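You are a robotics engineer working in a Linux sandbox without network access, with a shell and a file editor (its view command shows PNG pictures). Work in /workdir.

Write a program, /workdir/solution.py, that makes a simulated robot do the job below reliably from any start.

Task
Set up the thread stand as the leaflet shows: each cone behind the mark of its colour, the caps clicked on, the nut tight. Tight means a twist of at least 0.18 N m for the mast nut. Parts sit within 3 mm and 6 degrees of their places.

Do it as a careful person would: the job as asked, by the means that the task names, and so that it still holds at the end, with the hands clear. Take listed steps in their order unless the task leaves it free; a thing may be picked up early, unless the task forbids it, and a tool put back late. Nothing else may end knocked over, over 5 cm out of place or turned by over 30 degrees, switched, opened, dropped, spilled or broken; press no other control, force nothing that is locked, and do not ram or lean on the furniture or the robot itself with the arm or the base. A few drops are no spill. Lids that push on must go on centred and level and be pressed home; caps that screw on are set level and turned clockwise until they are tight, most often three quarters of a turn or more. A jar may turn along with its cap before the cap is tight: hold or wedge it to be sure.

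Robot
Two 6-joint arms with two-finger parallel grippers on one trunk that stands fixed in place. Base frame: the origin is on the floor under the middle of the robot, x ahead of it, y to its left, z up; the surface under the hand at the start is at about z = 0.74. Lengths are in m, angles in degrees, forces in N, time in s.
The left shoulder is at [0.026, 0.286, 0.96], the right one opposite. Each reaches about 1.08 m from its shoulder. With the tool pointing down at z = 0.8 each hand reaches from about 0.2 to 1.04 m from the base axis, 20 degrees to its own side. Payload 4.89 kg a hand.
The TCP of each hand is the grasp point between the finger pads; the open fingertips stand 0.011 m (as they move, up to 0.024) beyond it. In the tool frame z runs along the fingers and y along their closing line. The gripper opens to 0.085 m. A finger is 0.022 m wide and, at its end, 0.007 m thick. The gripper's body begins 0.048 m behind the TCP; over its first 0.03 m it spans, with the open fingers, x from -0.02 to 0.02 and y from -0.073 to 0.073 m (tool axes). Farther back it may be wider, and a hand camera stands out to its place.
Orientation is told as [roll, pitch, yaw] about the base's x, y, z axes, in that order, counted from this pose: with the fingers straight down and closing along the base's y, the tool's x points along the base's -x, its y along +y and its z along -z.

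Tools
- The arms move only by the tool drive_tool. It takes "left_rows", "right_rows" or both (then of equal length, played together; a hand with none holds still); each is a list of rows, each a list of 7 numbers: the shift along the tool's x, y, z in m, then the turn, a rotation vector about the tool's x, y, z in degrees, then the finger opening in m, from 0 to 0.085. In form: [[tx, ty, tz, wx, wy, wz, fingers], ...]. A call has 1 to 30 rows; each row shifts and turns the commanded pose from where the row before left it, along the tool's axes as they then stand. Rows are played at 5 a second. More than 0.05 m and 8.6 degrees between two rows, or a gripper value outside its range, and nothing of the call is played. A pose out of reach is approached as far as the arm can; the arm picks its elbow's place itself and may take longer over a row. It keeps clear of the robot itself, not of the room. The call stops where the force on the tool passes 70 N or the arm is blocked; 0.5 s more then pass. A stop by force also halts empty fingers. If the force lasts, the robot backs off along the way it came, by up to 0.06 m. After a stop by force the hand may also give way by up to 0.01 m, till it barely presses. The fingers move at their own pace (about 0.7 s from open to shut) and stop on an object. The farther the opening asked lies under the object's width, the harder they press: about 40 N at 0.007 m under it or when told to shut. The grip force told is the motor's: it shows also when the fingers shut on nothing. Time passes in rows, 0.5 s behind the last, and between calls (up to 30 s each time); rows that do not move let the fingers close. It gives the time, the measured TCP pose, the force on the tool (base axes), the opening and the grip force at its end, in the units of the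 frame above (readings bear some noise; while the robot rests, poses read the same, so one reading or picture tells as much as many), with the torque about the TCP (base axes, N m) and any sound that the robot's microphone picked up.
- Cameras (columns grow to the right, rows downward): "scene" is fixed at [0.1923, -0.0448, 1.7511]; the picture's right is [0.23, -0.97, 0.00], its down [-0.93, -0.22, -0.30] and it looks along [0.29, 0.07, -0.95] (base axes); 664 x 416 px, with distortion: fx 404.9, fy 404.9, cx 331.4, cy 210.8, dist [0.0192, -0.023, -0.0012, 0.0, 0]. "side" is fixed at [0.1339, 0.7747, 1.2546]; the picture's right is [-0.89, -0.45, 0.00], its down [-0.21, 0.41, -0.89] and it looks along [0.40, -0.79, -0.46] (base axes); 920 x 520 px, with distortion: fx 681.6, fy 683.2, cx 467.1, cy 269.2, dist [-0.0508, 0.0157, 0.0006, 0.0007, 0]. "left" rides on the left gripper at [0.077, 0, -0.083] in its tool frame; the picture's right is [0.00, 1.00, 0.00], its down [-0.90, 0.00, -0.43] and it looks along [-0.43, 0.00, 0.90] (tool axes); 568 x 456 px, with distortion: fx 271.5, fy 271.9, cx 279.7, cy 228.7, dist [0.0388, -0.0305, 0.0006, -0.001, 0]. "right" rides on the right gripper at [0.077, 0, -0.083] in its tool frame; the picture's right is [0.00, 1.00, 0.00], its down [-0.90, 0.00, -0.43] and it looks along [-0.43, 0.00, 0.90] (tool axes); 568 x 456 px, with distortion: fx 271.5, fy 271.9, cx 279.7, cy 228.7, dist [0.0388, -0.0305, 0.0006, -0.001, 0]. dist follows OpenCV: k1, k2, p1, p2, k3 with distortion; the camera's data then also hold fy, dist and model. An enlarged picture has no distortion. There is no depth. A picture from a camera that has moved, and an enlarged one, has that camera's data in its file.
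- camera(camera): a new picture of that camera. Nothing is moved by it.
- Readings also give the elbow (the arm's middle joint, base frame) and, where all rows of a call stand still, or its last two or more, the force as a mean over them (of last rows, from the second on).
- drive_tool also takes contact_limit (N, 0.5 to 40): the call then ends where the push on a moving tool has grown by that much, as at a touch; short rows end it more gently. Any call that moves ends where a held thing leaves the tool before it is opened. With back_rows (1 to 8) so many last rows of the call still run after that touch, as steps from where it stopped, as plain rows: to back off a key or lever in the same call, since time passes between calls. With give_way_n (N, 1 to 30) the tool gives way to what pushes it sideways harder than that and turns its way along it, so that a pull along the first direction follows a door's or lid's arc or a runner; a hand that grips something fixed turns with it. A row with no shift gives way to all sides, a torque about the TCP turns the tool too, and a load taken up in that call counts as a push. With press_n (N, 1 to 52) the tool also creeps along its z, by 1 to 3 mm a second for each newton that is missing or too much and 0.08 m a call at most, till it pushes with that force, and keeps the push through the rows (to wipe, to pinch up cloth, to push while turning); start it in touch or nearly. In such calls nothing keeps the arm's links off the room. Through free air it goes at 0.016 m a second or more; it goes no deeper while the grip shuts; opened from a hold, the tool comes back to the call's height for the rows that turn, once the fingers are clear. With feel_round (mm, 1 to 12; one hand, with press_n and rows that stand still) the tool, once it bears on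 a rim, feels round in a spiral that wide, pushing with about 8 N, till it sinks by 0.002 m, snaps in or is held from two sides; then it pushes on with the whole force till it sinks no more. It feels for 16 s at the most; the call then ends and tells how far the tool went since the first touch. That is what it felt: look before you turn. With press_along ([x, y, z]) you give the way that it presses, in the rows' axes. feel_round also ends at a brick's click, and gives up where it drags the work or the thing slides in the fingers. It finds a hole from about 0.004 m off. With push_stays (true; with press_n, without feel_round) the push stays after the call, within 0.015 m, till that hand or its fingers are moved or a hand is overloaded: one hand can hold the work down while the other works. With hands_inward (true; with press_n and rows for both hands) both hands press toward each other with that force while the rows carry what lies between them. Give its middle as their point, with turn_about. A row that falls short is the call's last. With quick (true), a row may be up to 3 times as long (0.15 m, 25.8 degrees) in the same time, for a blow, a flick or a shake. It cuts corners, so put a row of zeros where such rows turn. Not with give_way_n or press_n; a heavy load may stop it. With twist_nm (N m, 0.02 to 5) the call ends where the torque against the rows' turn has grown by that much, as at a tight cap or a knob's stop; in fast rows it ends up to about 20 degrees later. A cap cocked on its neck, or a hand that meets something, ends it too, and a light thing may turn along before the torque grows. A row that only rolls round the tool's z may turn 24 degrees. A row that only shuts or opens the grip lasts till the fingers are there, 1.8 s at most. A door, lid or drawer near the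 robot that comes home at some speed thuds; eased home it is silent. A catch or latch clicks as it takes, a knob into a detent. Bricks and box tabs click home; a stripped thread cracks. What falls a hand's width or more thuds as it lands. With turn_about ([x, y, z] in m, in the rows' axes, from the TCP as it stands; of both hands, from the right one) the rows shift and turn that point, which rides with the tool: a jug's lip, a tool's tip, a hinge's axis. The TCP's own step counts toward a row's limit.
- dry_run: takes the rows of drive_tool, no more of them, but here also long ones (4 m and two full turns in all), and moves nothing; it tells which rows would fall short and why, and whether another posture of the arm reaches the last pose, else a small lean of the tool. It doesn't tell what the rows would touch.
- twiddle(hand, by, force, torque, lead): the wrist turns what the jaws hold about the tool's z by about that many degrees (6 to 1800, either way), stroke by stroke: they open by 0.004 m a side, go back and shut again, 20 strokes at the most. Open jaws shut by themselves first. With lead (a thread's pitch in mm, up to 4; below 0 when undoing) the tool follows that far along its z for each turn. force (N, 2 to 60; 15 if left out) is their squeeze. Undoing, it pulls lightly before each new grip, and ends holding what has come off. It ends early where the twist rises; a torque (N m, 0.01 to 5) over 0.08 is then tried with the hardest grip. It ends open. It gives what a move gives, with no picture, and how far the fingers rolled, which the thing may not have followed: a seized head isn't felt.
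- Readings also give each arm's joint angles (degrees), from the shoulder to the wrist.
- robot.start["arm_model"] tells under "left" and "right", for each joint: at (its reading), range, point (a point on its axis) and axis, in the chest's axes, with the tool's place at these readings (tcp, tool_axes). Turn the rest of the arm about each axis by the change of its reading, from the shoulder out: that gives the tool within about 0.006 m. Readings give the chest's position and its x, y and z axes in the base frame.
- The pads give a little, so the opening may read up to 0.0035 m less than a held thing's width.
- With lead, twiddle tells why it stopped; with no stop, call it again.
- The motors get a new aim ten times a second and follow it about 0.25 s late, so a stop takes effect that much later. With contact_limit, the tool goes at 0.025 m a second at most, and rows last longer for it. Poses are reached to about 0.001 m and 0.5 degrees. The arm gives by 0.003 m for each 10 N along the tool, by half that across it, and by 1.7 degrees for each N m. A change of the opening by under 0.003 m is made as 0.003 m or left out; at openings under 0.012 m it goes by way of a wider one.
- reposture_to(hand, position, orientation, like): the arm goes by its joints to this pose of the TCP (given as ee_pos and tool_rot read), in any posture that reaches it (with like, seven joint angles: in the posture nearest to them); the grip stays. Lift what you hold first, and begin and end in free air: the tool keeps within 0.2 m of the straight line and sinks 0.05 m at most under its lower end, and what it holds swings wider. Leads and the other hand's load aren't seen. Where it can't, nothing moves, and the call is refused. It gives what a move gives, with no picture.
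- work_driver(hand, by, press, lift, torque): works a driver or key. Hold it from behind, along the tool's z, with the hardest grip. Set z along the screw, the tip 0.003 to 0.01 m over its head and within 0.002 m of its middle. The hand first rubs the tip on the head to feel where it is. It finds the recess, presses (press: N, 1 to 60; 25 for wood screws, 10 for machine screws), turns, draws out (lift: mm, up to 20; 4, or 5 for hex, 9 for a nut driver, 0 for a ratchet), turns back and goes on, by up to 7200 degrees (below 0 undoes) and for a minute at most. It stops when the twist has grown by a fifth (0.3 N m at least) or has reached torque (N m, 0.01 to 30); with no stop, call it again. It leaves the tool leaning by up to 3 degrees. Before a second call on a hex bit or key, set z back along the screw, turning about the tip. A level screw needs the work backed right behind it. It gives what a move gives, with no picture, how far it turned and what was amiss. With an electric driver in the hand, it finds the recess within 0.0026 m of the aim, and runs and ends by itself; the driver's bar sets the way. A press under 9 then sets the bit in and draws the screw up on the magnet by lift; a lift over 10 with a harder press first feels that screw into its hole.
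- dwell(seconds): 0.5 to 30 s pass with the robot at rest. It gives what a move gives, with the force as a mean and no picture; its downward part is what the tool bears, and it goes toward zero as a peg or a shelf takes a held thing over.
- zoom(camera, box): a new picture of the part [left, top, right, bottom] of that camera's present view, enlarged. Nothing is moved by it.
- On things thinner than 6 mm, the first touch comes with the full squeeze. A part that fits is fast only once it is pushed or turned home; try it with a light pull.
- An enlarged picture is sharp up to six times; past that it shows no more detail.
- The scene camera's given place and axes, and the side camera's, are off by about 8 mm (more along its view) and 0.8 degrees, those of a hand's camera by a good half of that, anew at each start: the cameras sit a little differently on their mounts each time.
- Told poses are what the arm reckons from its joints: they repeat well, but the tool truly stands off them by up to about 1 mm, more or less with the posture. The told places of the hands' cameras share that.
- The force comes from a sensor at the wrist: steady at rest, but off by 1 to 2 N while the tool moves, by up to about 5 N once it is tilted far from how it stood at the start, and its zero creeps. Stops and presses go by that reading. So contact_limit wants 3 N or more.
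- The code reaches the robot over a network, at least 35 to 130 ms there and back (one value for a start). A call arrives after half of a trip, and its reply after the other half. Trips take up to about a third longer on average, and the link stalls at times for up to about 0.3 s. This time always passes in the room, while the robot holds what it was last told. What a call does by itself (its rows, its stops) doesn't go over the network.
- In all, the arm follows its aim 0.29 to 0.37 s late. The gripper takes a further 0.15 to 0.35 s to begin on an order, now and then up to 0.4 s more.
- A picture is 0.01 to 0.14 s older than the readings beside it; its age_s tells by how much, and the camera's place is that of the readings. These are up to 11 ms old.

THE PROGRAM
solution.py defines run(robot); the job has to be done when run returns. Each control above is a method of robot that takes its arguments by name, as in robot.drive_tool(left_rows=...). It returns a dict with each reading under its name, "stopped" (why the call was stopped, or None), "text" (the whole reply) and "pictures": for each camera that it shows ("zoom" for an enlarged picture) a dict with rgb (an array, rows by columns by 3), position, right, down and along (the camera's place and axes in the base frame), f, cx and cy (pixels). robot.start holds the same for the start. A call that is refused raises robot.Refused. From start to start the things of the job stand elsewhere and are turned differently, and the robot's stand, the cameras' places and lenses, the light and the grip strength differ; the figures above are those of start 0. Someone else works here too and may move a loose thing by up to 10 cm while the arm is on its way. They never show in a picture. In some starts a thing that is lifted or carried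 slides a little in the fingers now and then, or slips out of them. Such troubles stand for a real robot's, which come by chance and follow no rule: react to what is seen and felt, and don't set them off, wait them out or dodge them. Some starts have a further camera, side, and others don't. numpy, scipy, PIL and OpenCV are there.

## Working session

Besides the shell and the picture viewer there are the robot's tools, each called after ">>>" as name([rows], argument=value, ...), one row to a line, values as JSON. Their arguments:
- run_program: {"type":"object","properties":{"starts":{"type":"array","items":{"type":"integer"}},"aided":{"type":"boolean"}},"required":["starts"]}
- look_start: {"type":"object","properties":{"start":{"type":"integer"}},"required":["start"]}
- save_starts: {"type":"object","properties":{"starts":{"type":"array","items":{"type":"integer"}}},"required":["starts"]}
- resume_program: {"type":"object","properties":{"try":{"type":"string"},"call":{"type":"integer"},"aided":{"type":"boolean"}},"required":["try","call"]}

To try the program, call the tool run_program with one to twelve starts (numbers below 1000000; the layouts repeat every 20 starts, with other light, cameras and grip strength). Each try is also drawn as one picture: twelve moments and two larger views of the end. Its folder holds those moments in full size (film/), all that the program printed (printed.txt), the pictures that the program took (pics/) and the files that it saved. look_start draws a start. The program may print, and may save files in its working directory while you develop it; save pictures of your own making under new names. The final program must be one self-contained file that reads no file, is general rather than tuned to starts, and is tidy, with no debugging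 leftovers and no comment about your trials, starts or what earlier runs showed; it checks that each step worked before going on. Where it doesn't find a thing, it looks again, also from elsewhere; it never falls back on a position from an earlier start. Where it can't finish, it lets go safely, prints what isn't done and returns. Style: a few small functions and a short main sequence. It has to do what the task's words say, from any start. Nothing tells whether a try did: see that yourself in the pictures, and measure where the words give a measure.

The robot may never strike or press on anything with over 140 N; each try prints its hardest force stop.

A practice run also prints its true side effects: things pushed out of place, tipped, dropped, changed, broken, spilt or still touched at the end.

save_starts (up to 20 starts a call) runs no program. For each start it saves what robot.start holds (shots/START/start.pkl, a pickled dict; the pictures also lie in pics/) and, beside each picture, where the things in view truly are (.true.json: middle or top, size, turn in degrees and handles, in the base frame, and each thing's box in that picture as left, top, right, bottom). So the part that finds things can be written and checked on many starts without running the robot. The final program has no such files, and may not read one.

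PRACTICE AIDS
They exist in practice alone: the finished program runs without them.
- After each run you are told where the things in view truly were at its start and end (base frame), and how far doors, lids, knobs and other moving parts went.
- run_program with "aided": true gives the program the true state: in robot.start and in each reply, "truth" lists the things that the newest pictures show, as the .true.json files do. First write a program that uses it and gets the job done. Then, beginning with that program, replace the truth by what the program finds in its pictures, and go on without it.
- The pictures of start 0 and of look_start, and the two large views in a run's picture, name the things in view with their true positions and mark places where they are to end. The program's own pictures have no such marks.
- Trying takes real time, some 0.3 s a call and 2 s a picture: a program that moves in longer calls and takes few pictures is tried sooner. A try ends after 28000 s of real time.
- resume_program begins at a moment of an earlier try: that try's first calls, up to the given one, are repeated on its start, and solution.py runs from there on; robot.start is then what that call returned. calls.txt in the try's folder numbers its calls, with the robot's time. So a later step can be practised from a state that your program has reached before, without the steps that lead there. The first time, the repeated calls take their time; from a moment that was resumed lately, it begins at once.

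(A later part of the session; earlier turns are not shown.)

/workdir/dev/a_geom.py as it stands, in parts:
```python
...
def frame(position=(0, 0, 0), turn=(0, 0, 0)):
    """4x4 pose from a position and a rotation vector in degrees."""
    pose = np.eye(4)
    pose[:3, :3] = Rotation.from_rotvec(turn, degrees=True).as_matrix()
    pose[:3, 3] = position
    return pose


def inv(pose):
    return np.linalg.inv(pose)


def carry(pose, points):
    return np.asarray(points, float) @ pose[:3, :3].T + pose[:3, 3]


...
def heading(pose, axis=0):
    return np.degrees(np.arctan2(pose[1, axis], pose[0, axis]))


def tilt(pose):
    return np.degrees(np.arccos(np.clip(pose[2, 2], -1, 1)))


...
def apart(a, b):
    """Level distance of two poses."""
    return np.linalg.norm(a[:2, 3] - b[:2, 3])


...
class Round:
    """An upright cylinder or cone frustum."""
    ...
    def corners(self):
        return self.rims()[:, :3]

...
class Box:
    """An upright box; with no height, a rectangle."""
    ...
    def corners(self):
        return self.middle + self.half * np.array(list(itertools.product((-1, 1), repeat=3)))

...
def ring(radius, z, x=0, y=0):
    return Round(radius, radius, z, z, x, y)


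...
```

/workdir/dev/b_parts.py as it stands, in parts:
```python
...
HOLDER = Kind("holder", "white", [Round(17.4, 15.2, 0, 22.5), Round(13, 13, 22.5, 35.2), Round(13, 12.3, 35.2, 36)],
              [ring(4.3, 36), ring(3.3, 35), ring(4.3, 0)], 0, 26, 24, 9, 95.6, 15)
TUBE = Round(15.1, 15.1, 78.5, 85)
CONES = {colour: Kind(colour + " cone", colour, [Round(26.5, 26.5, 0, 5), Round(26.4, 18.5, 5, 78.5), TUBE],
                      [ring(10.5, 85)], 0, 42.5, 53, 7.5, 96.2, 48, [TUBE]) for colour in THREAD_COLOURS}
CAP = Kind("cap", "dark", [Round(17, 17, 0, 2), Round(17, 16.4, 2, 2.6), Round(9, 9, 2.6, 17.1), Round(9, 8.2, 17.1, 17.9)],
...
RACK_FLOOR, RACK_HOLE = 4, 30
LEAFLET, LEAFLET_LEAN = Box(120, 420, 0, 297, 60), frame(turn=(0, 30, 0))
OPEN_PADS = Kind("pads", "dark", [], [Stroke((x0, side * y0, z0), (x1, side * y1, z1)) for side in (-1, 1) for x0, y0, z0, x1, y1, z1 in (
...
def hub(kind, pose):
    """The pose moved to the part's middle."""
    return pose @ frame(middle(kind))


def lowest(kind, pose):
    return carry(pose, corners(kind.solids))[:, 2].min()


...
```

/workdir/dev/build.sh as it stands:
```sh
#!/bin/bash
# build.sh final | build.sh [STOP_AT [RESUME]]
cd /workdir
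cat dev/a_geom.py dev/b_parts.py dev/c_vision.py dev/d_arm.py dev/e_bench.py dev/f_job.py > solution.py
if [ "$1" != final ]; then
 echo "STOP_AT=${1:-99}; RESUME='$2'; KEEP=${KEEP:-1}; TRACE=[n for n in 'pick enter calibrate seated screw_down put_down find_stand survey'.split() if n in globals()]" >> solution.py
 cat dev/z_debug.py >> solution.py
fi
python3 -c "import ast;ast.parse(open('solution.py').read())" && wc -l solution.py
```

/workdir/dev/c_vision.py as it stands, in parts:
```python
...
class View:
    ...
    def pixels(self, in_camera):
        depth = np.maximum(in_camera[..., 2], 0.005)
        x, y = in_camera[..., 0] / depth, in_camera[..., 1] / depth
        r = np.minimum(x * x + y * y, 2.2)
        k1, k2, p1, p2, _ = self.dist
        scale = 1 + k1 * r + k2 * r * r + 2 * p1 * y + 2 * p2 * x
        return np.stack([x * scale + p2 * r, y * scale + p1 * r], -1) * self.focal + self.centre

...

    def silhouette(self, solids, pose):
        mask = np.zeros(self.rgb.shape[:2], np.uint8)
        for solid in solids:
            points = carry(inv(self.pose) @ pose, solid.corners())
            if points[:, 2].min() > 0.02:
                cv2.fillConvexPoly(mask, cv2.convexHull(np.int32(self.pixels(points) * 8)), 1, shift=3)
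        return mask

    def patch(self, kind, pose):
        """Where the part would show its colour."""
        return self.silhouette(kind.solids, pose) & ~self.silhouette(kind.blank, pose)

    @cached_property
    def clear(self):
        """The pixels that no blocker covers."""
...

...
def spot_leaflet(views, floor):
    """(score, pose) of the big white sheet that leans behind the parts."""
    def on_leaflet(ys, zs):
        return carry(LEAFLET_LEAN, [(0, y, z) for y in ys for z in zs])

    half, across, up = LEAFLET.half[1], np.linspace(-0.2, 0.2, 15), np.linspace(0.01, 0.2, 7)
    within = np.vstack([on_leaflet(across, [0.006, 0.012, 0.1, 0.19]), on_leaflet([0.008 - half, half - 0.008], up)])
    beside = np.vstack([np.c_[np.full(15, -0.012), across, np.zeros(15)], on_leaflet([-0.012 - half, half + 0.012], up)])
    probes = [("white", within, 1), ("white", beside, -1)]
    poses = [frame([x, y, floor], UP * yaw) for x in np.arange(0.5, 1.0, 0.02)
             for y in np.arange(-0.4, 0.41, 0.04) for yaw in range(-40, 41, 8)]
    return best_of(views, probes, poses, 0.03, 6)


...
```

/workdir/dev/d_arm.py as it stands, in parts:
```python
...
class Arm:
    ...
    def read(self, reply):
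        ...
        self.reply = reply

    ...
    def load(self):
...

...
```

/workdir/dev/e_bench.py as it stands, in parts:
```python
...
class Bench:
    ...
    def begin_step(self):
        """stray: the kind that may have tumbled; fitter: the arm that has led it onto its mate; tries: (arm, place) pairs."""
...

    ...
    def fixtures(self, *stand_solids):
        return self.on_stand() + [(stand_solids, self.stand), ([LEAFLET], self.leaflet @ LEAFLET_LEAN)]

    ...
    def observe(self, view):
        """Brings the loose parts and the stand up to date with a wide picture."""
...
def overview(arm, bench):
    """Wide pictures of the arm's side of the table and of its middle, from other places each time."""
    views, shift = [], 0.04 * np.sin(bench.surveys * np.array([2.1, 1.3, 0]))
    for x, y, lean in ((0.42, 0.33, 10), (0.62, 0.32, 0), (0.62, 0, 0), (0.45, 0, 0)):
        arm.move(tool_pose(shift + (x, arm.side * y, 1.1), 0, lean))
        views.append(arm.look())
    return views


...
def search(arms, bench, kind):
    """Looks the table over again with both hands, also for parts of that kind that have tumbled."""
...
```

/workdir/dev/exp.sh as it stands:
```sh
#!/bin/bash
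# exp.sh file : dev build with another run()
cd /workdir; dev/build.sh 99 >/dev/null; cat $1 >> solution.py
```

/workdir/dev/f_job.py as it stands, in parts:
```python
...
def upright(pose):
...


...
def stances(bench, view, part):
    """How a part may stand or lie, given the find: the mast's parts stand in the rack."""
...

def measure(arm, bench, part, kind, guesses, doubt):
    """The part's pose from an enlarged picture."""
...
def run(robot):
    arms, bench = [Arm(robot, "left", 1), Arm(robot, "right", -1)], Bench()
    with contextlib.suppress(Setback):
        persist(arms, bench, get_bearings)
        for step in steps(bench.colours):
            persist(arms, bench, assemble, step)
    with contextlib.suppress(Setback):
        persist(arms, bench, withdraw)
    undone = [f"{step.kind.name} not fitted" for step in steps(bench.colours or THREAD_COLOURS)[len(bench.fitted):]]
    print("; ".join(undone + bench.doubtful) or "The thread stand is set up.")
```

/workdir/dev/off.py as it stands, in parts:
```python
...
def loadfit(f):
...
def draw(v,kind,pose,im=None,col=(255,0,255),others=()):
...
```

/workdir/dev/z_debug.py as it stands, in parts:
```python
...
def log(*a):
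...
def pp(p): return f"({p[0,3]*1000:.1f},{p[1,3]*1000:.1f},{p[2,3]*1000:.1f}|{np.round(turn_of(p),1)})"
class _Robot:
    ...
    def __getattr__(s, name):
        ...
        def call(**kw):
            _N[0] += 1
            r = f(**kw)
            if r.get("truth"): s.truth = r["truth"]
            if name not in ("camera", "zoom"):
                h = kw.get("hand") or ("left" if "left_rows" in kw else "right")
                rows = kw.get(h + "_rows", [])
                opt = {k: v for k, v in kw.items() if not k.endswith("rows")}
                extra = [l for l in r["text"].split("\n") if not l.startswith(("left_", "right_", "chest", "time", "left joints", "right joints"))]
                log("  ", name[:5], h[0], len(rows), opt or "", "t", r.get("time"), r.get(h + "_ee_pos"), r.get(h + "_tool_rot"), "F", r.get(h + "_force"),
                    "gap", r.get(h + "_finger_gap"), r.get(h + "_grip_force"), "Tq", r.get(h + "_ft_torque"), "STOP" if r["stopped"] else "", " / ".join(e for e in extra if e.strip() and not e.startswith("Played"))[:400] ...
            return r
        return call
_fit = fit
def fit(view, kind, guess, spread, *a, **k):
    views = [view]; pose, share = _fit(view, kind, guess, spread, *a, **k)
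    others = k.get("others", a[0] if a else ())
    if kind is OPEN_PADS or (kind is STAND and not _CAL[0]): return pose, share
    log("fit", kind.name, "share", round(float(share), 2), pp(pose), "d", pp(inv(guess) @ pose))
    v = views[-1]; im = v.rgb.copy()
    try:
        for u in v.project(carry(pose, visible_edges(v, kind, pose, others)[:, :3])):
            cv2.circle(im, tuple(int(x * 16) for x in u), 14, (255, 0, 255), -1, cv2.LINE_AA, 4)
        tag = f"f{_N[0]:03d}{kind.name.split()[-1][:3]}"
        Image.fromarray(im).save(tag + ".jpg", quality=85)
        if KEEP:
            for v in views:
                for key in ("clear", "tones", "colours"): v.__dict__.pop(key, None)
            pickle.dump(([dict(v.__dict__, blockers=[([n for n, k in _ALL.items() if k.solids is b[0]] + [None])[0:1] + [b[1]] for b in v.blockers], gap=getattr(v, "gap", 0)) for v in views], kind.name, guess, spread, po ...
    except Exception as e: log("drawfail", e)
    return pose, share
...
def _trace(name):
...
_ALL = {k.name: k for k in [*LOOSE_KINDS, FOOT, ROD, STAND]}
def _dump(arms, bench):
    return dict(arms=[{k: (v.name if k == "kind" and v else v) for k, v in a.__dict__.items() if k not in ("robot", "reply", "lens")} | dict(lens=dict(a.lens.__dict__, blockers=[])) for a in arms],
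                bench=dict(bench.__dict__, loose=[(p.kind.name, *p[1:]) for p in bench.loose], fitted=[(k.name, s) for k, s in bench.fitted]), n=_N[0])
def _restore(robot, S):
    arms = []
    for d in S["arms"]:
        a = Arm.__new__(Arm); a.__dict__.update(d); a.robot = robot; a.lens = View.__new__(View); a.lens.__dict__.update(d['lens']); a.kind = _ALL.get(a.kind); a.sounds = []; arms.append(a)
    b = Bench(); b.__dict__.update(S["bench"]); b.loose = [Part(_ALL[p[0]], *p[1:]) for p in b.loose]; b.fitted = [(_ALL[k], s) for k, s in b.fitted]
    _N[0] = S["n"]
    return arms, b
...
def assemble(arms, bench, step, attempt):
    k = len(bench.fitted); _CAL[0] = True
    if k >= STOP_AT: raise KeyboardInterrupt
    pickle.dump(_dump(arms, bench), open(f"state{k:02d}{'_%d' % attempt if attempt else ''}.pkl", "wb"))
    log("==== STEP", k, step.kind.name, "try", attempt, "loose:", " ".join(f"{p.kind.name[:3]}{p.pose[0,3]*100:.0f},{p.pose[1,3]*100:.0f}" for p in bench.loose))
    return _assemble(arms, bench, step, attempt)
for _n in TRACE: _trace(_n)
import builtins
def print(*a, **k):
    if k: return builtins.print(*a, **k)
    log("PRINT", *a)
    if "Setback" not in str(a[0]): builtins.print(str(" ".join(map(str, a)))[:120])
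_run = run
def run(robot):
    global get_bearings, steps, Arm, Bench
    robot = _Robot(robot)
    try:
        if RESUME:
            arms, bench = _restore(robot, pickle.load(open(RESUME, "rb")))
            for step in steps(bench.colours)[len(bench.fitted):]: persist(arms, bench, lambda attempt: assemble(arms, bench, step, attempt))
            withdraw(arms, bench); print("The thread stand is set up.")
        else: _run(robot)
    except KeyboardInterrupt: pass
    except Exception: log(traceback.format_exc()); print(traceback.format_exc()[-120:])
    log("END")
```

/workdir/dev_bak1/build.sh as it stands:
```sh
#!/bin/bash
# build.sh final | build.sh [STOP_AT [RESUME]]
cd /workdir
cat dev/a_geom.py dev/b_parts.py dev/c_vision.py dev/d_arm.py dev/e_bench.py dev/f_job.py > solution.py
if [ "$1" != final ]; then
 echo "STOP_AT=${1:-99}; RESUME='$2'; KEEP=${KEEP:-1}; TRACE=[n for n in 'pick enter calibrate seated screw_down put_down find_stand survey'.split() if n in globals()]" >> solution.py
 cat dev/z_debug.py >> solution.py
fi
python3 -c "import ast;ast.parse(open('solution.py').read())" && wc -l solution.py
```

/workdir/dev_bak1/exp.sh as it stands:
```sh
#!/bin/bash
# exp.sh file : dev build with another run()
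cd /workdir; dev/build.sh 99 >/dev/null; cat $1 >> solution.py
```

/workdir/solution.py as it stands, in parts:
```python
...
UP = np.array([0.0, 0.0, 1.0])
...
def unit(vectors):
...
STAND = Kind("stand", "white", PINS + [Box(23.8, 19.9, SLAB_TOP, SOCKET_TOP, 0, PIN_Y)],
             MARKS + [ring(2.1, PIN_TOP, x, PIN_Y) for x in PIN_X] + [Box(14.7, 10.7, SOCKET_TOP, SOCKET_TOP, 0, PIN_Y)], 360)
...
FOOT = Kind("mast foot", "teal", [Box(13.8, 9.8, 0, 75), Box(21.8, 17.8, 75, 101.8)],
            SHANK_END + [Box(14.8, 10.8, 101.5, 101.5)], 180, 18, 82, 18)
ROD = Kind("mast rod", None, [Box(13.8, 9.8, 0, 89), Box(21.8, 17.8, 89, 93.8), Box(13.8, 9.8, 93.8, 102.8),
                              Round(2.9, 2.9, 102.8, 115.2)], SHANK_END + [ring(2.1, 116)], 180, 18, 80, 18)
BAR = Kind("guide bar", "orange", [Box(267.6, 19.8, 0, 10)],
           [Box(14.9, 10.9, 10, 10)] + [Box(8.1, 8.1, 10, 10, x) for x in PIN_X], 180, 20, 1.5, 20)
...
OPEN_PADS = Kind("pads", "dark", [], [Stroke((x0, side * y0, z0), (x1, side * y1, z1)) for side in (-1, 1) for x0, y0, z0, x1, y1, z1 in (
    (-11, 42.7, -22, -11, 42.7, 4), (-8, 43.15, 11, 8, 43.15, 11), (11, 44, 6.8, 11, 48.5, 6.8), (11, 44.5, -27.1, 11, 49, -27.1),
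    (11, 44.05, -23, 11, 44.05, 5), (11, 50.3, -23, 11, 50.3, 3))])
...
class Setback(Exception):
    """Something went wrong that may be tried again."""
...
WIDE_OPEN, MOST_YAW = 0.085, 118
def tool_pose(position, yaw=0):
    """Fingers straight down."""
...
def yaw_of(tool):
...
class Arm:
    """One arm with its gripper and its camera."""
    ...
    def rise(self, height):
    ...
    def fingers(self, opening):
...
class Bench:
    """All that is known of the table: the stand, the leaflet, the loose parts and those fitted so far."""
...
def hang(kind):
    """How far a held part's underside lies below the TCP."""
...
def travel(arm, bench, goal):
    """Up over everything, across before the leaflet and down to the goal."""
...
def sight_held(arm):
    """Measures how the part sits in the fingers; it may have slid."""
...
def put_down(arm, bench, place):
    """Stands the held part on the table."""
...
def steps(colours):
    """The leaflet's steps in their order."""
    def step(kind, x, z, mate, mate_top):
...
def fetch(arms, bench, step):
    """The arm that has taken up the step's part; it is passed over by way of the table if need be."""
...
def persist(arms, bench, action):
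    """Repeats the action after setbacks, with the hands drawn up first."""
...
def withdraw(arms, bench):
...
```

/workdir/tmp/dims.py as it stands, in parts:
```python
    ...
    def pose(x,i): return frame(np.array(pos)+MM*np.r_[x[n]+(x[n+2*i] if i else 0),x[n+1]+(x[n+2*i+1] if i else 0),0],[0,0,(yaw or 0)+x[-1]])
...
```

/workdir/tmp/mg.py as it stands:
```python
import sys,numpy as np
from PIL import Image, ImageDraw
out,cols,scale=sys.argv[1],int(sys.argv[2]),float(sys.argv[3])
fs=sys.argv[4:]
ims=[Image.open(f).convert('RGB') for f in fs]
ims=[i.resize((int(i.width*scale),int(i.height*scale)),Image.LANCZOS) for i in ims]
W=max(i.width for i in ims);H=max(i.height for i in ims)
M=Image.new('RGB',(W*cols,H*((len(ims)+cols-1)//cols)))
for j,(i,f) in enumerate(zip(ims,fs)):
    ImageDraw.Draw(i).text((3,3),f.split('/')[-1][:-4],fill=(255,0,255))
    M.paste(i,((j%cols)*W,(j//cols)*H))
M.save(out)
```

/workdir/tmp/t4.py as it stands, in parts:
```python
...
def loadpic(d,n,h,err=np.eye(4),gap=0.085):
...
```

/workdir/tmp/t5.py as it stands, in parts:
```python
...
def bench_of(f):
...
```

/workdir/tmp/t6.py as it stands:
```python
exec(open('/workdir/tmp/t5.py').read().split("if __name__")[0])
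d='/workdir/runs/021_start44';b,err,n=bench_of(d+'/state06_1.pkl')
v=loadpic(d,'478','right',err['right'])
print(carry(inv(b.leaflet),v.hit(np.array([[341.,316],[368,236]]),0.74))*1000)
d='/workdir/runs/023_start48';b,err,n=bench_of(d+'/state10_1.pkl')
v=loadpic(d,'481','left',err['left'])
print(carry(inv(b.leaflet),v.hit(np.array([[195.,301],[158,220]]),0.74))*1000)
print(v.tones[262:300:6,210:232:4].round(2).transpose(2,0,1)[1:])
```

```bash
cd /workdir && python3 - <<'EOF'
a=open('tmp/t4.py').read().split("if __name__")[0]
b=open('tmp/t5.py').read().split("\n",1)[1].split("if __name__")[0]
open('dev/off2.py','w').write(a+b)
t=open('tmp/t5.py').read().split("if __name__=='__main__':")[1]
open('tmp/t5.py','w').write("exec(open('/workdir/dev/off2.py').read())\nif 1:"+t)
s=open('tmp/t6.py').read().split("\n",1)[1]
open('tmp/t6.py','w').write("exec(open('/workdir/dev/off2.py').read())\n"+s)
EOF
python3 tmp/t6.py
```

```text
[[ 197.63 -215.15    0.04]
 [   6.22 -213.66    0.04]]
[[193.91 209.59  -0.01]
 [  4.   211.    -0.01]]
[[[-0.03  0.26  0.62  0.67  0.18 -0.08]
  [ 0.32  0.67  0.55  0.13 -0.08  0.02]
  [-0.08 -0.09 -0.04  0.09  0.49  0.46]
  [ 0.2   0.46  0.63  0.68  0.63  0.47]
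  [ 0.06  0.25  0.48  0.59  0.58  0.46]
  [ 0.02  0.07  0.28  0.45  0.5   0.43]
  [ 0.01  0.02  0.09  0.29  0.39  0.31]]

 [[-0.01 -0.02 -0.07 -0.1  -0.04 -0.05]
  [-0.03 -0.1  -0.09 -0.08 -0.06 -0.06]
  [-0.1  -0.11 -0.12 -0.09 -0.07 -0.11]
  [-0.13 -0.14 -0.14 -0.13 -0.12 -0.12]
  [-0.04 -0.15 -0.14 -0.14 -0.12 -0.12]
  [ 0.01 -0.08 -0.13 -0.13 -0.13 -0.12]
  [ 0.   -0.01 -0.11 -0.14 -0.12 -0.07]]]
```

```bash
cd /workdir && python3 - <<'EOF'
def sub(path, old, new, count=1):
    s = open(path).read()
    assert s.count(old) >= 1, (path, old)
    open(path, 'w').write(s.replace(old, new, count))
B,C,E='/workdir/dev/b_parts.py','/workdir/dev/c_vision.py','/workdir/dev/e_bench.py'
sub(B, "LEAFLET, LEAFLET_LEAN = Box(120, 420, 0, 297, 60), frame(turn=(0, 30, 0))", "LEAFLET = [Box(60, 420, 0, 297, 30), Box(60, 420, 30, 230, 90), Box(55, 420, 60, 160, 147)]\nLEAFLET_LEAN = frame(turn=(0, 30, 0))")
sub(B, "TUBE = Round(15.1, 15.1, 78.5, 85)", "TUBE_ENDS = [Round(26.5, 26.5, 0, 5), Round(15.1, 15.1, 78.5, 85)]")
sub(B, '''[Round(26.5, 26.5, 0, 5), Round(26.4, 18.5, 5, 78.5), TUBE],
                      [ring(10.5, 85)], 0, 42.5, 53, 7.5, 96.2, 48, [TUBE])''', '''TUBE_ENDS + [Round(26.4, 18.5, 5, 78.5)], [ring(10.5, 85)],
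                      0, 42.5, 53, 7.5, 96.2, 48, TUBE_ENDS)''')
sub(C, "LEAFLET.half[1]", "LEAFLET[0].half[1]")
sub(E, "([LEAFLET], self.leaflet", "(LEAFLET, self.leaflet")
sub(C, '''    def silhouette(self, solids, pose):
        mask = np.zeros(self.rgb.shape[:2], np.uint8)
        for solid in solids:
            points = carry(inv(self.pose) @ pose, solid.corners())
            if points[:, 2].min() > 0.02:
                cv2.fillConvexPoly(mask, cv2.convexHull(np.int32(self.pixels(points) * 8)), 1, shift=3)
        return mask

    def patch(self, kind, pose):
        """Where the part would show its colour."""
        return self.silhouette(kind.solids, pose) & ~self.silhouette(kind.blank, pose)
''', '''    def silhouette(self, solids, pose, blank=()):
        mask = np.zeros(self.rgb.shape[:2], np.uint8)
        shapes = [(carry(inv(self.pose) @ pose, solid.corners()), solid not in blank) for solid in solids]
        for points, filled in sorted(shapes, key=lambda shape: -np.linalg.norm(shape[0].mean(0))):
            if points[:, 2].min() > 0.02:
                cv2.fillConvexPoly(mask, cv2.convexHull(np.int32(self.pixels(points) * 8)), int(filled), shift=3)
        return mask

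    def patch(self, kind, pose):
        """Where the part would show its colour."""
        return self.silhouette(kind.solids, pose, kind.blank)
''')
sub(E, "((0.42, 0.33, 10), (0.62, 0.32, 0), (0.62, 0, 0), (0.45, 0, 0))", "((0.42, 0.33, 10), (0.62, 0.32, 0), (0.8, 0.34, 0), (0.62, 0, 0), (0.45, 0, 0))")
EOF
python3 tmp/t5.py 2>&1 | cut -c1-160 | awk 'NF>3 || /start/' | head -60; for r in 021_start44 023_start47 023_start49 023_start52 023_start53; do echo $r; grep -B2 "where it seemed" runs/$r/log.txt | grep " fit " | tail -4 | cut -c1-90; done
```

```text
021_start44 168 117 s/488_left.png
   459 left 0.3s 0.95/96/-95 0.87/76/-95 0.83/114/-95 @804,388 n8
   466 left 0.3s 0.90/96/-91 0.85/114/-76 0.81/114/44 @805,389 n8
   468 left 0.6s 0.92/96/-97 0.89/114/-82 0.85/76/-97 @805,388 n8
   470 left 0.6s 0.46/76/-37 0.45/96/173 0.45/96/-22 @804,-159 n8 | 0.96/96/-92 0.91/114/-77 0.90/76/-107 @804,390 n8
   480 right 0.6s 0.57/76/-37 0.57/96/158 0.57/76/158 @795,-156 n8 | 0.94/96/-91 0.91/76/-106 0.90/114/-91 @806,390 n8
023_start47 248 123 /511_right.png
   482 right 0.3s 0.87/76/-123 0.87/96/-123 0.82/76/57 @556,122 n7
   487 left 0.3s 0.91/96/-121 0.88/76/-121 0.84/76/74 @562,126 n6
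   497 left 0.3s 0.86/96/-122 0.84/76/-122 0.82/96/73 @562,124 n7
   499 left 0.3s 0.90/96/-120 0.88/76/-120 0.86/114/-120 @560,128 n6
   501 left 0.3s 0.88/76/-122 0.86/96/-122 0.83/76/58 @555,121 n7
023_start48 249 114 /495_right.png
   481 left 0.3s 0.63/114/-44 0.62/114/16 0.60/96/1 @852,234 n8
023_start49 264 119 /537_right.png
   511 right 0.3s 0.82/96/96 0.72/114/96 0.67/76/-84 @487,110 n6
   513 right 0.3s 0.83/96/96 0.76/114/96 0.71/96/-84 @487,109 n7
   519 left 0.3s 0.83/96/100 0.78/114/100 0.77/76/100 @487,111 n7
   521 left 0.3s 0.82/96/94 0.78/114/109 0.78/76/94 @488,112 n7
   525 left 0.3s 0.75/96/96 0.67/114/96 0.63/96/-84 @490,110 n6
   527 left 0.3s 0.80/96/96 0.74/114/96 0.69/96/-84 @489,110 n7
023_start52 239 118 s/509_left.png
   479 left 0.3s 0.88/96/137 0.84/114/137 0.80/76/137 @653,223 n6
   486 left 0.3s 0.86/96/141 0.82/114/126 0.82/76/-54 @651,224 n7
   488 left 0.3s 0.90/96/136 0.89/114/136 0.85/76/136 @653,225 n6
   491 left 0.3s 0.82/96/138 0.77/114/138 0.73/76/153 @653,222 n7
   501 right 0.3s 0.85/96/137 0.77/114/137 0.74/76/137 @655,224 n7
023_start53 207 135 s/545_left.png
   517 left 0.7s 0.51/76/-121 0.50/76/-31 0.49/114/164 @403,498 n8 | 0.91/96/112 0.90/114/112 0.84/76/127 @525,314 n8
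   524 left 0.3s 0.93/114/115 0.92/96/115 0.85/76/130 @524,314 n8
   526 left 1.0s 0.93/96/117 0.84/76/117 0.83/114/117 @524,315 n8
   528 left 0.7s 0.94/114/112 0.92/76/127 0.92/96/112 @524,314 n8
   530 left 1.0s 0.93/96/119 0.92/114/104 0.87/76/134 @525,316 n8
   539 right 0.7s 0.94/114/113 0.92/76/128 0.91/96/113 @524,315 n8
021_start44
[355|511s] fit holder share 0.31 (803.9,393.7,740.4|[ 0.  0. -0.]) d (-5.7,-0.1,0.5|[ 0.  
[383|548s] fit holder share 0.25 (803.3,393.8,740.1|[0. 0. 0.]) d (-4.3,2.5,0.2|[0. 0. 0.]
[412|586s] fit holder share 0.28 (803.5,393.8,740.3|[-0. -0.  0.]) d (-6.7,1.2,0.4|[-0. -0
[440|624s] fit holder share 0.26 (804.3,393.2,739.4|[ 0. -0.  0.]) d (-2.1,1.6,-0.6|[ 0. -
023_start47
[177|302s] fit holder share 0.0 (542.8,401.6,741.0|[ 0.  0. -0.]) d (-0.0,0.0,0.0|[-0.  0.
[362|544s] fit green cone share 0.28 (575.6,142.4,740.5|[ 0.  0. -0.]) d (-7.4,-10.8,0.1|[
[389|574s] fit green cone share 0.16 (565.8,151.3,739.9|[-0.  0.  0.]) d (-8.7,-6.9,-0.5|[
[440|635s] fit green cone share 0.32 (574.9,140.6,740.8|[-0.   0.1  0. ]) d (-4.2,-9.4,0.3
023_start49
[290|477s] fit blue cone share 0.3 (488.8,124.5,739.7|[ 0. -0. -0.]) d (-8.9,2.7,-0.2|[ 0.
[317|513s] fit blue cone share 0.24 (488.1,125.0,739.5|[ 0. -0. -0.]) d (-9.5,13.2,-0.5|[ 
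[367|570s] fit blue cone share 0.26 (490.8,124.9,739.9|[-0. -0.  0.]) d (-6.8,13.4,-0.0|[-
[418|628s] fit blue cone share 0.18 (493.8,126.1,739.9|[ 0.1 -0.  -0. ]) d (-7.5,15.9,-0.1
023_start52
[353|517s] fit yellow cone share 0.29 (665.6,211.7,740.1|[-0. -0.  0.]) d (-14.4,12.2,-0.6
[403|578s] fit yellow cone share 0.3 (660.9,213.4,740.1|[ 0.1 -0.  -0. ]) d (-2.3,-7.8,-0.
[430|614s] fit yellow cone share 0.31 (663.6,209.7,740.5|[-0. -0. -0.]) d (-14.5,10.5,-0.2
[461|654s] fit yellow cone share 0.34 (656.4,218.0,740.3|[-0.  0.  0.]) d (-5.5,4.4,-0.7|[
023_start53
[414|585s] fit holder share 0.19 (527.1,308.8,740.5|[-0. -0. -0.]) d (-1.3,-3.3,0.3|[-0. -
[441|619s] fit holder share 0.17 (519.9,306.5,740.3|[ 0.  0. -0.]) d (-10.1,-3.4,0.1|[ 0. 
[468|654s] fit holder share 0.15 (518.4,307.4,740.1|[-0. -0.  0.]) d (-6.7,-2.4,-0.0|[-0. 
[495|687s] fit holder share 0.17 (516.3,318.7,740.0|[ 0. -0.  0.]) d (-9.5,2.7,-0.2|[ 0. -
```

```bash
cd /workdir && cat > tmp/t7.py <<'EOF'
exec(open('/workdir/dev/off2.py').read())
class FA:
    def __init__(s,v): s.v=v
    def zoom(s,p): return s.v
_fit=fit; SH=[]
def fit(*a,**k):
    r=_fit(*a,**k); SH.append((r[1],tilt(r[0]),heading(r[0],2))); return r
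ims=[]
for run,state,kind,ns in [('021_start44','state06_1',HOLDER,(355,440)),('023_start47','state09_1',CONES['green'],(362,440)),('023_start49','state11_1',CONES['blue'],(290,418)),('023_start52','state08_1',CONES['yellow'],(353,461)),('023_start53','state06_1',HOLDER,(414,495))]:
    d='/workdir/runs/'+run
    b,err,n=bench_of(f'{d}/{state}.pkl'); b.stray=kind
    for n in ns:
        z=loadfit(glob.glob(f'{d}/f{n}*.pkl')[0]); v=z[0]
        # the wide picture taken from the same place
        for f in sorted(glob.glob(d+'/pics/*_left.json')+glob.glob(d+'/pics/*_right.json')):
            if np.linalg.norm(np.array(json.load(open(f))['position'])-v.told[:3,3])<0.0012: num,h=os.path.basename(f)[:-5].split('_')
        w=loadpic(d,num,h,err[h]); b.observe(w)
        part=min([p for p in b.loose if p.kind is kind],key=lambda p:apart(p.pose,z[2]))
        SH.clear(); t=time.time()
        try: pose=measure(FA(v),b,part,kind,stances(b,w,part),5)
        except Setback as e: print(e); pose=part.pose
        print(run,n,'%.1fs'%(time.time()-t),pp(hub(kind,pose))[:22],'tilt %.1f head %.1f low %.1f'%(tilt(pose),heading(pose,2),lowest(kind,pose)*1000),' '.join('%.2f/%.0f/%.0f'%s for s in sorted(SH,reverse=True)[:9]))
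        ims.append(draw(v,kind,pose))
for i,im in enumerate(ims): Image.fromarray(im).save(f'tmp/z{i}.png')
EOF
python3 tmp/t7.py && python3 tmp/mg.py tmp/m.png 5 0.5 tmp/z[0-9].png
```

```text
Traceback (most recent call last):
  File "/workdir/tmp/t7.py", line 13, in <module>
    z=loadfit(glob.glob(f'{d}/f{n}*.pkl')[0]); v=z[0]
              ~~~~~~~~~~~~~~~~~~~~~~~~~~~^^^
IndexError: list index out of range
```

View /workdir/tmp/m.png

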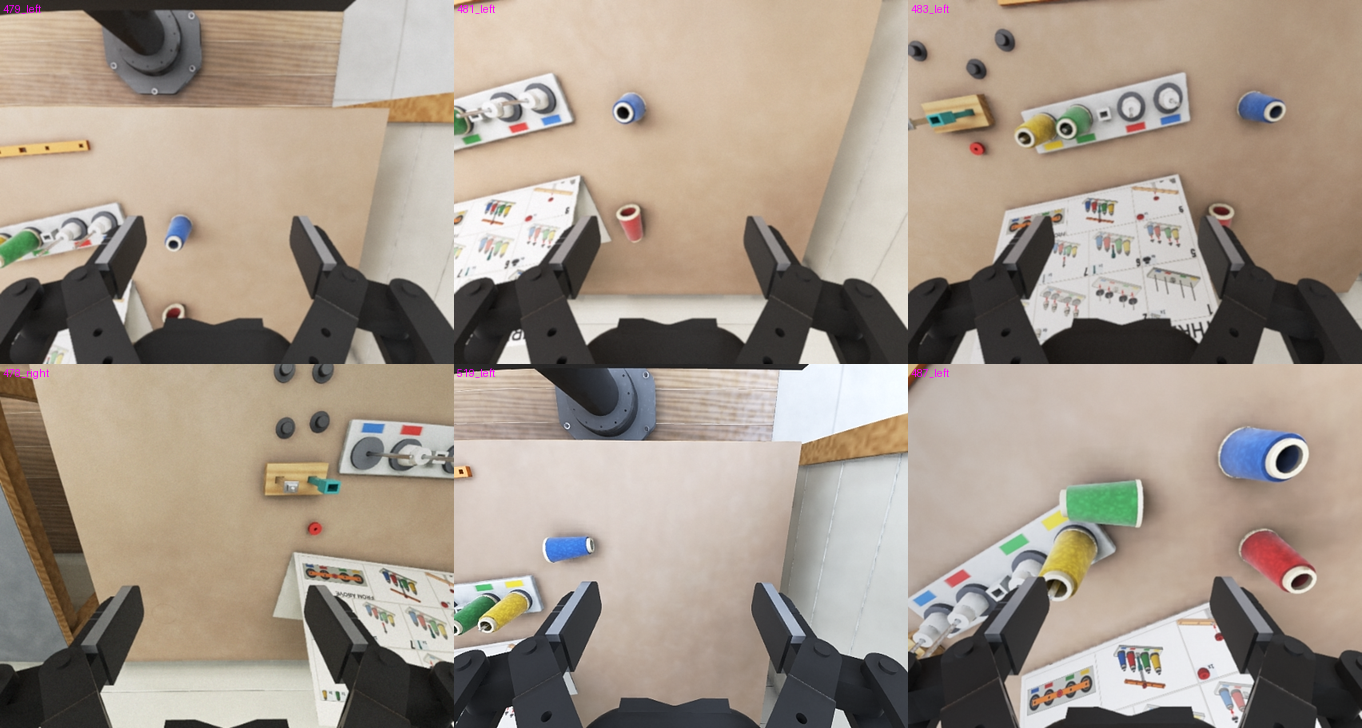

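```bash
cd /workdir && sed -i "s/('021_start44','state06_1',HOLDER,(355,440)),//" tmp/t7.py && python3 tmp/t7.py && python3 tmp/mg.py tmp/m.png 4 0.55 tmp/z[0-9].png
```

```text
023_start47 362 1.0s (555.9,125.0,776.2|[ 8 tilt 81.0 head -121.7 low 743.4 0.65/81/-122 0.59/89/-119 0.59/89/-119 0.59/80/-121 0.58/89/-119 0.58/89/-119 0.50/114/68 0.46/114/68 0.44/99/70
023_start47 440 1.1s (556.7,124.3,775.6|[ 8 tilt 82.4 head -121.7 low 743.8 0.76/82/-121 0.59/82/-122 0.58/92/-118 0.58/92/-118 0.57/94/60 0.56/92/-118 0.56/92/-118 0.53/93/59 0.45/119/67
023_start49 290 1.3s (488.2,110.0,760.5|[-7 tilt 95.6 head 96.2 low 737.9 0.80/96/96 0.80/96/96 0.73/96/96 0.73/96/96 0.42/107/90 0.42/106/92 0.39/116/-90 0.38/116/-90 0.37/75/101
023_start49 418 1.3s (487.9,110.4,761.1|[-7 tilt 95.9 head 96.2 low 738.6 0.81/96/96 0.81/96/96 0.81/96/96 0.81/96/96 0.48/103/96 0.47/104/95 0.41/97/-92 0.39/82/-85 0.38/97/-91
023_start52 353 1.0s (652.7,223.1,763.7|[-1 tilt 95.2 head 135.7 low 740.7 0.81/95/136 0.81/95/136 0.76/95/136 0.76/95/136 0.61/79/137 0.61/79/138 0.55/93/-39 0.49/93/-38 0.47/76/-46
023_start52 461 1.2s (653.6,223.0,762.1|[-1 tilt 95.0 head 135.4 low 739.0 0.83/95/135 0.83/95/135 0.82/95/135 0.82/95/135 0.57/98/-30 0.55/75/-34 0.55/74/-35 0.53/77/138 0.52/98/-30
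023_start53 414 1.9s (524.3,314.9,756.7|[-9 tilt 94.3 head 119.2 low 740.7 0.94/94/119 0.88/95/119 0.49/110/116 0.49/110/116 0.45/110/116 0.45/110/116 0.42/178/158 0.40/79/123 0.36/79/122
023_start53 495 1.9s (524.3,314.8,756.5|[-9 tilt 95.2 head 119.1 low 740.8 1.00/95/119 1.00/95/119 1.00/95/119 1.00/95/119 0.58/106/117 0.54/106/117 0.51/174/31 0.51/174/31 0.43/78/122
```

View /workdir/tmp/m.png

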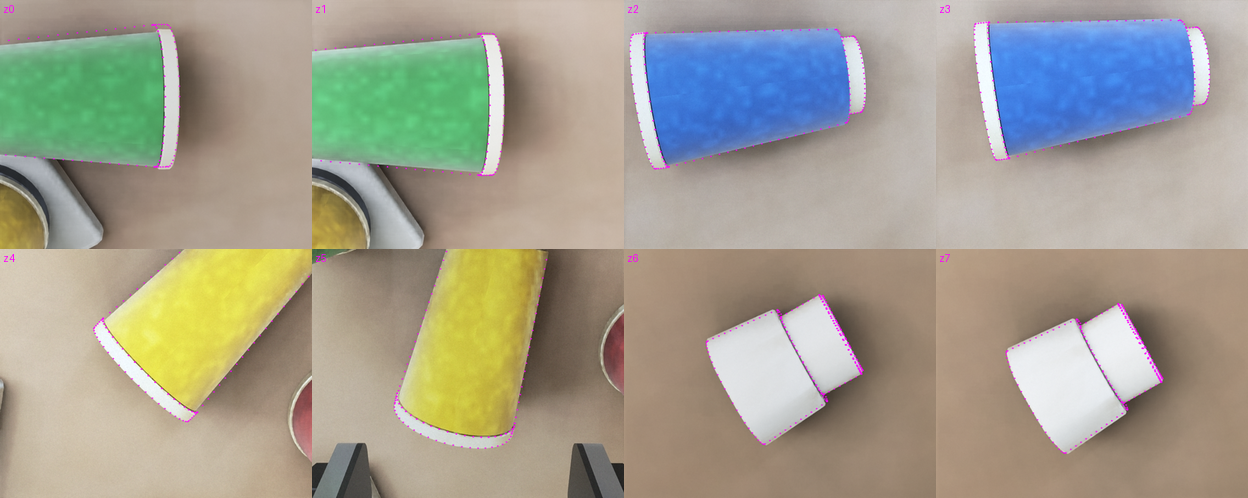

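```bash
cd /workdir && python3 - <<'EOF'
def sub(path, old, new, count=1):
    s = open(path).read()
    assert s.count(old) >= 1, (path, old)
    open(path, 'w').write(s.replace(old, new, count))
Z='/workdir/dev/z_debug.py'
sub(Z, 'bench=dict(bench.__dict__, loose=', 'bench=dict(bench.__dict__, stray=None, fitter=None, tries=[], loose=')
sub(Z, "a.sounds = []; ", "")
sub(Z, 'if name not in ("camera", "zoom"):', 'if name == "dry_run":\n                if "fall short" in r["text"]: log("dry", r["text"][:150])\n            elif name not in ("camera", "zoom"):')
sub(Z, '''[([n for n, k in _ALL.items() if k.solids is o[0]][0], o[1]) for o in others]''', '''[([n for n, k in _ALL.items() if k.solids is o[0]][0], o[1]) for o in others]''')
sub(Z, '''    k = len(bench.fitted); _CAL[0] = True''', '''    k = step.number; _CAL[0] = True''')
sub(Z, '''{p.pose[1,3]*100:.0f}" for p in bench.loose))''', '''{p.pose[1,3]*100:.0f}{'' if upright(p.pose) else 'L'}" for p in bench.loose))''')
sub(Z, '''persist(arms, bench, lambda attempt: assemble(arms, bench, step, attempt))
            withdraw(arms, bench);''', '''persist(arms, bench, assemble, step)
            withdraw(arms, bench, 0);''')
sub(Z, '''for _n in TRACE: _trace(_n)
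''', '''for _n in TRACE: _trace(_n)
_choose = choose_grip
def choose_grip(*a):
    t = time.time(); g = _choose(*a); log("grip", np.round(g, 3), "%.1fs" % (time.time() - t)); return g
_measure = measure
def measure(arm, bench, part, kind, guesses, doubt):
    _QUIET[0] = len(guesses) > 2
    try: p = _measure(arm, bench, part, kind, guesses, doubt)
    finally: _QUIET[0] = False
    log("measured", kind.name, len(guesses), "hub", np.round(hub(kind, p)[:3, 3] * 1000, 1), "tilt %.1f head %.1f" % (tilt(p), heading(p, 2)), _truth(arm.robot, hub(kind, p)))
    return p
def _truth(robot, pose):
    if not robot.truth: return ""
    t = min((t for t in robot.truth if "centre" in t), key=lambda t: np.linalg.norm(np.array(t["centre"]) - pose[:3, 3]))
    return "TRUE " + str({k: v for k, v in t.items() if k not in ("box", "handles", "top")})
def _drop(arm, bench, rng):
    kind, here = arm.kind, arm.pose[:3, 3]
    xy = here[:2] + unit(bench.stand[:2, 3] - here[:2]) * rng.uniform(0, 0.03) + rng.normal(0, 0.015, 2)
    if kind in (FOOT, ROD): xy = here[:2] + unit(here[:2] - bench.stand[:2, 3]) * 0.09
    lean = rng.choice([-35, 15, 50]) * (0.2 if kind is BAR else 1)
    travel(arm, bench, tool_pose([*xy, bench.table + hang(kind) + rng.uniform(0.06, 0.14)], yaw_of(arm.pose), lean))
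    log("DROP", kind.name, pp(arm.pose)); o = arm.opening
    arm.fingers(WIDE_OPEN); arm.kind = arm.held = None
    raise Setback(f"the {kind.name} was let fall")
''')
sub(Z, '''    if kind is OPEN_PADS or (kind is STAND and not _CAL[0]): return pose, share
''', '''    if kind is OPEN_PADS or (kind is STAND and not _CAL[0]): return pose, share
    if _QUIET[0]:
        log("   hyp %.2f tilt %.0f head %.0f" % (share, tilt(pose), heading(pose, 2)))
        if share <= _BEST.get(_N[0], 0): return pose, share
        _BEST[_N[0]] = share
''')
sub(Z, "_fit = fit\n", "_fit = fit; _QUIET = [False]; _BEST = {}\n")
sub('/workdir/dev/build.sh', "'pick enter calibrate seated screw_down put_down find_stand survey'", "'pick enter calibrate seated screw_down put_down find_stand search take'")
EOF
cat > dev/e10.py <<'EOF'

def run(robot):
    robot = _Robot(robot)
    rng = np.random.default_rng(int(abs(robot.start["left_ee_pos"][0]) * 1e4) + SEED)
    try:
        arms, bench = [Arm(robot, "left", 1), Arm(robot, "right", -1)], Bench()
        persist(arms, bench, get_bearings); _CAL[0] = True
        S = steps(bench.colours)
        def drill(arms, bench, step, attempt):
            log("==== STEP", step.number, step.kind.name, "try", attempt, "loose:", " ".join(f"{p.kind.name[:3]}{p.pose[0,3]*100:.0f},{p.pose[1,3]*100:.0f}{'' if upright(p.pose) else 'L'}" for p in bench.loose))
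            pickle.dump(_dump(arms, bench), open(f"state{step.number:02d}_{attempt}.pkl", "wb"))
            if attempt > 4: raise ValueError
            if attempt == 0: bench.begin_step(); dropped.clear()
            elif not any(a.kind for a in arms): search(arms, bench, step.kind)
            arm = fetch(arms, bench, step)
            if not dropped: dropped.append(1); _drop(arm, bench, rng)
            arm.rise(0.93); sight_held(arm)
            log("RECOVERED", step.kind.name, "held", pp(arm.held), _truth(robot, hub(step.kind, arm.pose @ arm.held)))
            put_down(arm, bench, [arm])
        dropped = []
        for k in KINDS:
            try: persist(arms, bench, drill, S[k])
            except ValueError: log("GAVE UP", S[k].kind.name, traceback.format_exc()[-200:]); persist(arms, bench, withdraw)
        persist(arms, bench, withdraw)
    except Exception: log(traceback.format_exc()); builtins.print(traceback.format_exc()[-300:])
    log("END")
EOF
(echo "SEED=0; KINDS=[4,8,12]"; cat dev/e10.py) > tmp/e.py && dev/exp.sh tmp/e.py && python3 -m pyflakes solution.py 2>/dev/null | head; wc -l solution.py
```

```text
1669 solution.py
```

>>> run_program(starts=[0,26], aided=true)

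```text
start 0: the program ran to its end; ended at 397 s after 270 calls; force stops 0; side effects: ts cone0 is still touched; picture: runs/024_start0/film.png
truly, at the start (base frame, m): thread stand base middle [0.608, -0.043, 0.801], turned -88.0 degrees; cone cushion middle [0.439, 0.239, 0.744], turned -77.0 degrees; cone holder middle [0.432, -0.094, 0.758], turned 77.0 degrees; thread cone middle [0.718, 0.184, 0.782], turned 179.0 degrees; cone cushion middle [0.42, -0.277, 0.744], turned -156.0 degrees; cone holder middle [0.65, 0.431, 0.758], turned -27.0 degrees; thread cone middle [0.631, 0.182, 0.782], turned -88.0 degrees; cone cushion middle [0.506, 0.142, 0.744], turned 145.0 degrees; cone holder middle [0.549, 0.336, 0.758], turned -59.0 degrees; thread cone middle [0.839, 0.259, 0.782], turned -104.0 degrees; cone cushion middle [0.49, 0.055, 0.744], turned 93.0 degrees; cone holder middle [0.54, 0.241, 0.758], turned 50.0 degrees; thread cone middle [0.636, 0.28, 0.782], turned -71.0 degrees; mast foot middle [0.659, -0.25, 0.795], turned -86.0 degrees; mast rod middle [0.663, -0.31, 0.802], turned -86.0 degrees; thread guide bar middle [0.71, -0.068, 0.745], turned 99.0 degrees
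truly, at the end (base frame, m): thread stand base middle [0.608, -0.043, 0.801], turned -88.0 degrees; cone cushion middle [0.439, 0.239, 0.744], turned -77.0 degrees; cone holder middle [0.432, -0.094, 0.758], turned 77.0 degrees; thread cone middle [0.647, 0.173, 1.111], turned 179.0 degrees; cone cushion middle [0.42, -0.277, 0.744], turned -156.0 degrees; cone holder middle [0.65, 0.431, 0.758], turned -27.0 degrees; thread cone middle [0.631, 0.182, 0.782], turned -88.0 degrees; cone cushion middle [0.506, 0.142, 0.744], turned 145.0 degrees; cone holder middle [0.549, 0.336, 0.758], turned -59.0 degrees; thread cone middle [0.839, 0.259, 0.782], turned -104.0 degrees; cone cushion middle [0.49, 0.055, 0.744], turned 93.0 degrees; cone holder middle [0.435, 0.072, 0.758], turned -15.0 degrees; thread cone middle [0.636, 0.28, 0.782], turned -71.0 degrees; mast foot middle [0.659, -0.25, 0.795], turned -86.0 degrees; mast rod middle [0.663, -0.31, 0.802], turned -86.0 degrees; thread guide bar middle [0.71, -0.068, 0.745], turned 99.0 degrees
raceback.format_exc()[-200:]); persist(arms, bench, withdraw)
                                                                                      ~~~~~~~^^^^^^^^^^^^^^^^^^^^^^^
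  File "solution.py", line 1491, in persist
    raise Setback("too many setbacks")
<run_path>.Setback: too many setbacks

start 26: the program ran to its end; ended at 640 s after 383 calls; force stops 0; side effects: ts cone0 on the floor; picture: runs/024_start26/film.png
truly, at the start (base frame, m): thread stand base middle [0.465, -0.073, 0.801], turned -87.0 degrees; cone cushion middle [0.598, -0.005, 0.744], turned 142.0 degrees; cone holder middle [0.756, 0.241, 0.758], turned 179.0 degrees; thread cone middle [0.624, 0.104, 0.782], turned -113.0 degrees; cone cushion middle [0.365, 0.161, 0.744], turned 86.0 degrees; cone holder middle [0.568, 0.305, 0.758], turned 119.0 degrees; thread cone middle [0.44, 0.14, 0.782], turned -97.0 degrees; cone cushion middle [0.304, -0.447, 0.744], turned -17.0 degrees; cone holder middle [0.299, 0.273, 0.758], turned 63.0 degrees; thread cone middle [0.593, 0.21, 0.782], turned -82.0 degrees; cone cushion middle [0.592, -0.18, 0.744], turned 7.0 degrees; cone holder middle [0.414, 0.238, 0.758], turned 147.0 degrees; thread cone middle [0.491, 0.222, 0.782], turned -81.0 degrees; mast foot middle [0.507, -0.325, 0.795], turned -82.0 degrees; mast rod middle [0.516, -0.385, 0.802], turned -82.0 degrees; thread guide bar middle [0.314, -0.065, 0.745], turned -91.0 degrees
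truly, at the end (base frame, m): thread stand base middle [0.465, -0.073, 0.801], turned -87.0 degrees; cone cushion middle [0.598, -0.005, 0.744], turned 142.0 degrees; cone holder middle [0.756, 0.241, 0.758], turned 179.0 degrees; thread cone middle [0.798, 0.03, 0.023], turned -18.0 degrees; cone cushion middle [0.365, 0.161, 0.744], turned 86.0 degrees; cone holder middle [0.308, -0.255, 0.758], turned 29.0 degrees; thread cone middle [0.44, 0.14, 0.782], turned -97.0 degrees; cone cushion middle [0.304, -0.447, 0.744], turned -17.0 degrees; cone holder middle [0.299, 0.274, 0.758], turned 64.0 degrees; thread cone middle [0.593, 0.21, 0.782], turned -82.0 degrees; cone cushion middle [0.592, -0.18, 0.744], turned 7.0 degrees; cone holder middle [0.495, 0.361, 0.758], turned -48.0 degrees; thread cone middle [0.491, 0.222, 0.782], turned -81.0 degrees; mast foot middle [0.507, -0.325, 0.795], turned -82.0 degrees; mast rod middle [0.516, -0.385, 0.802], turned -82.0 degrees; thread guide bar middle [0.314, -0.065, 0.745], turned -91.0 degrees
```

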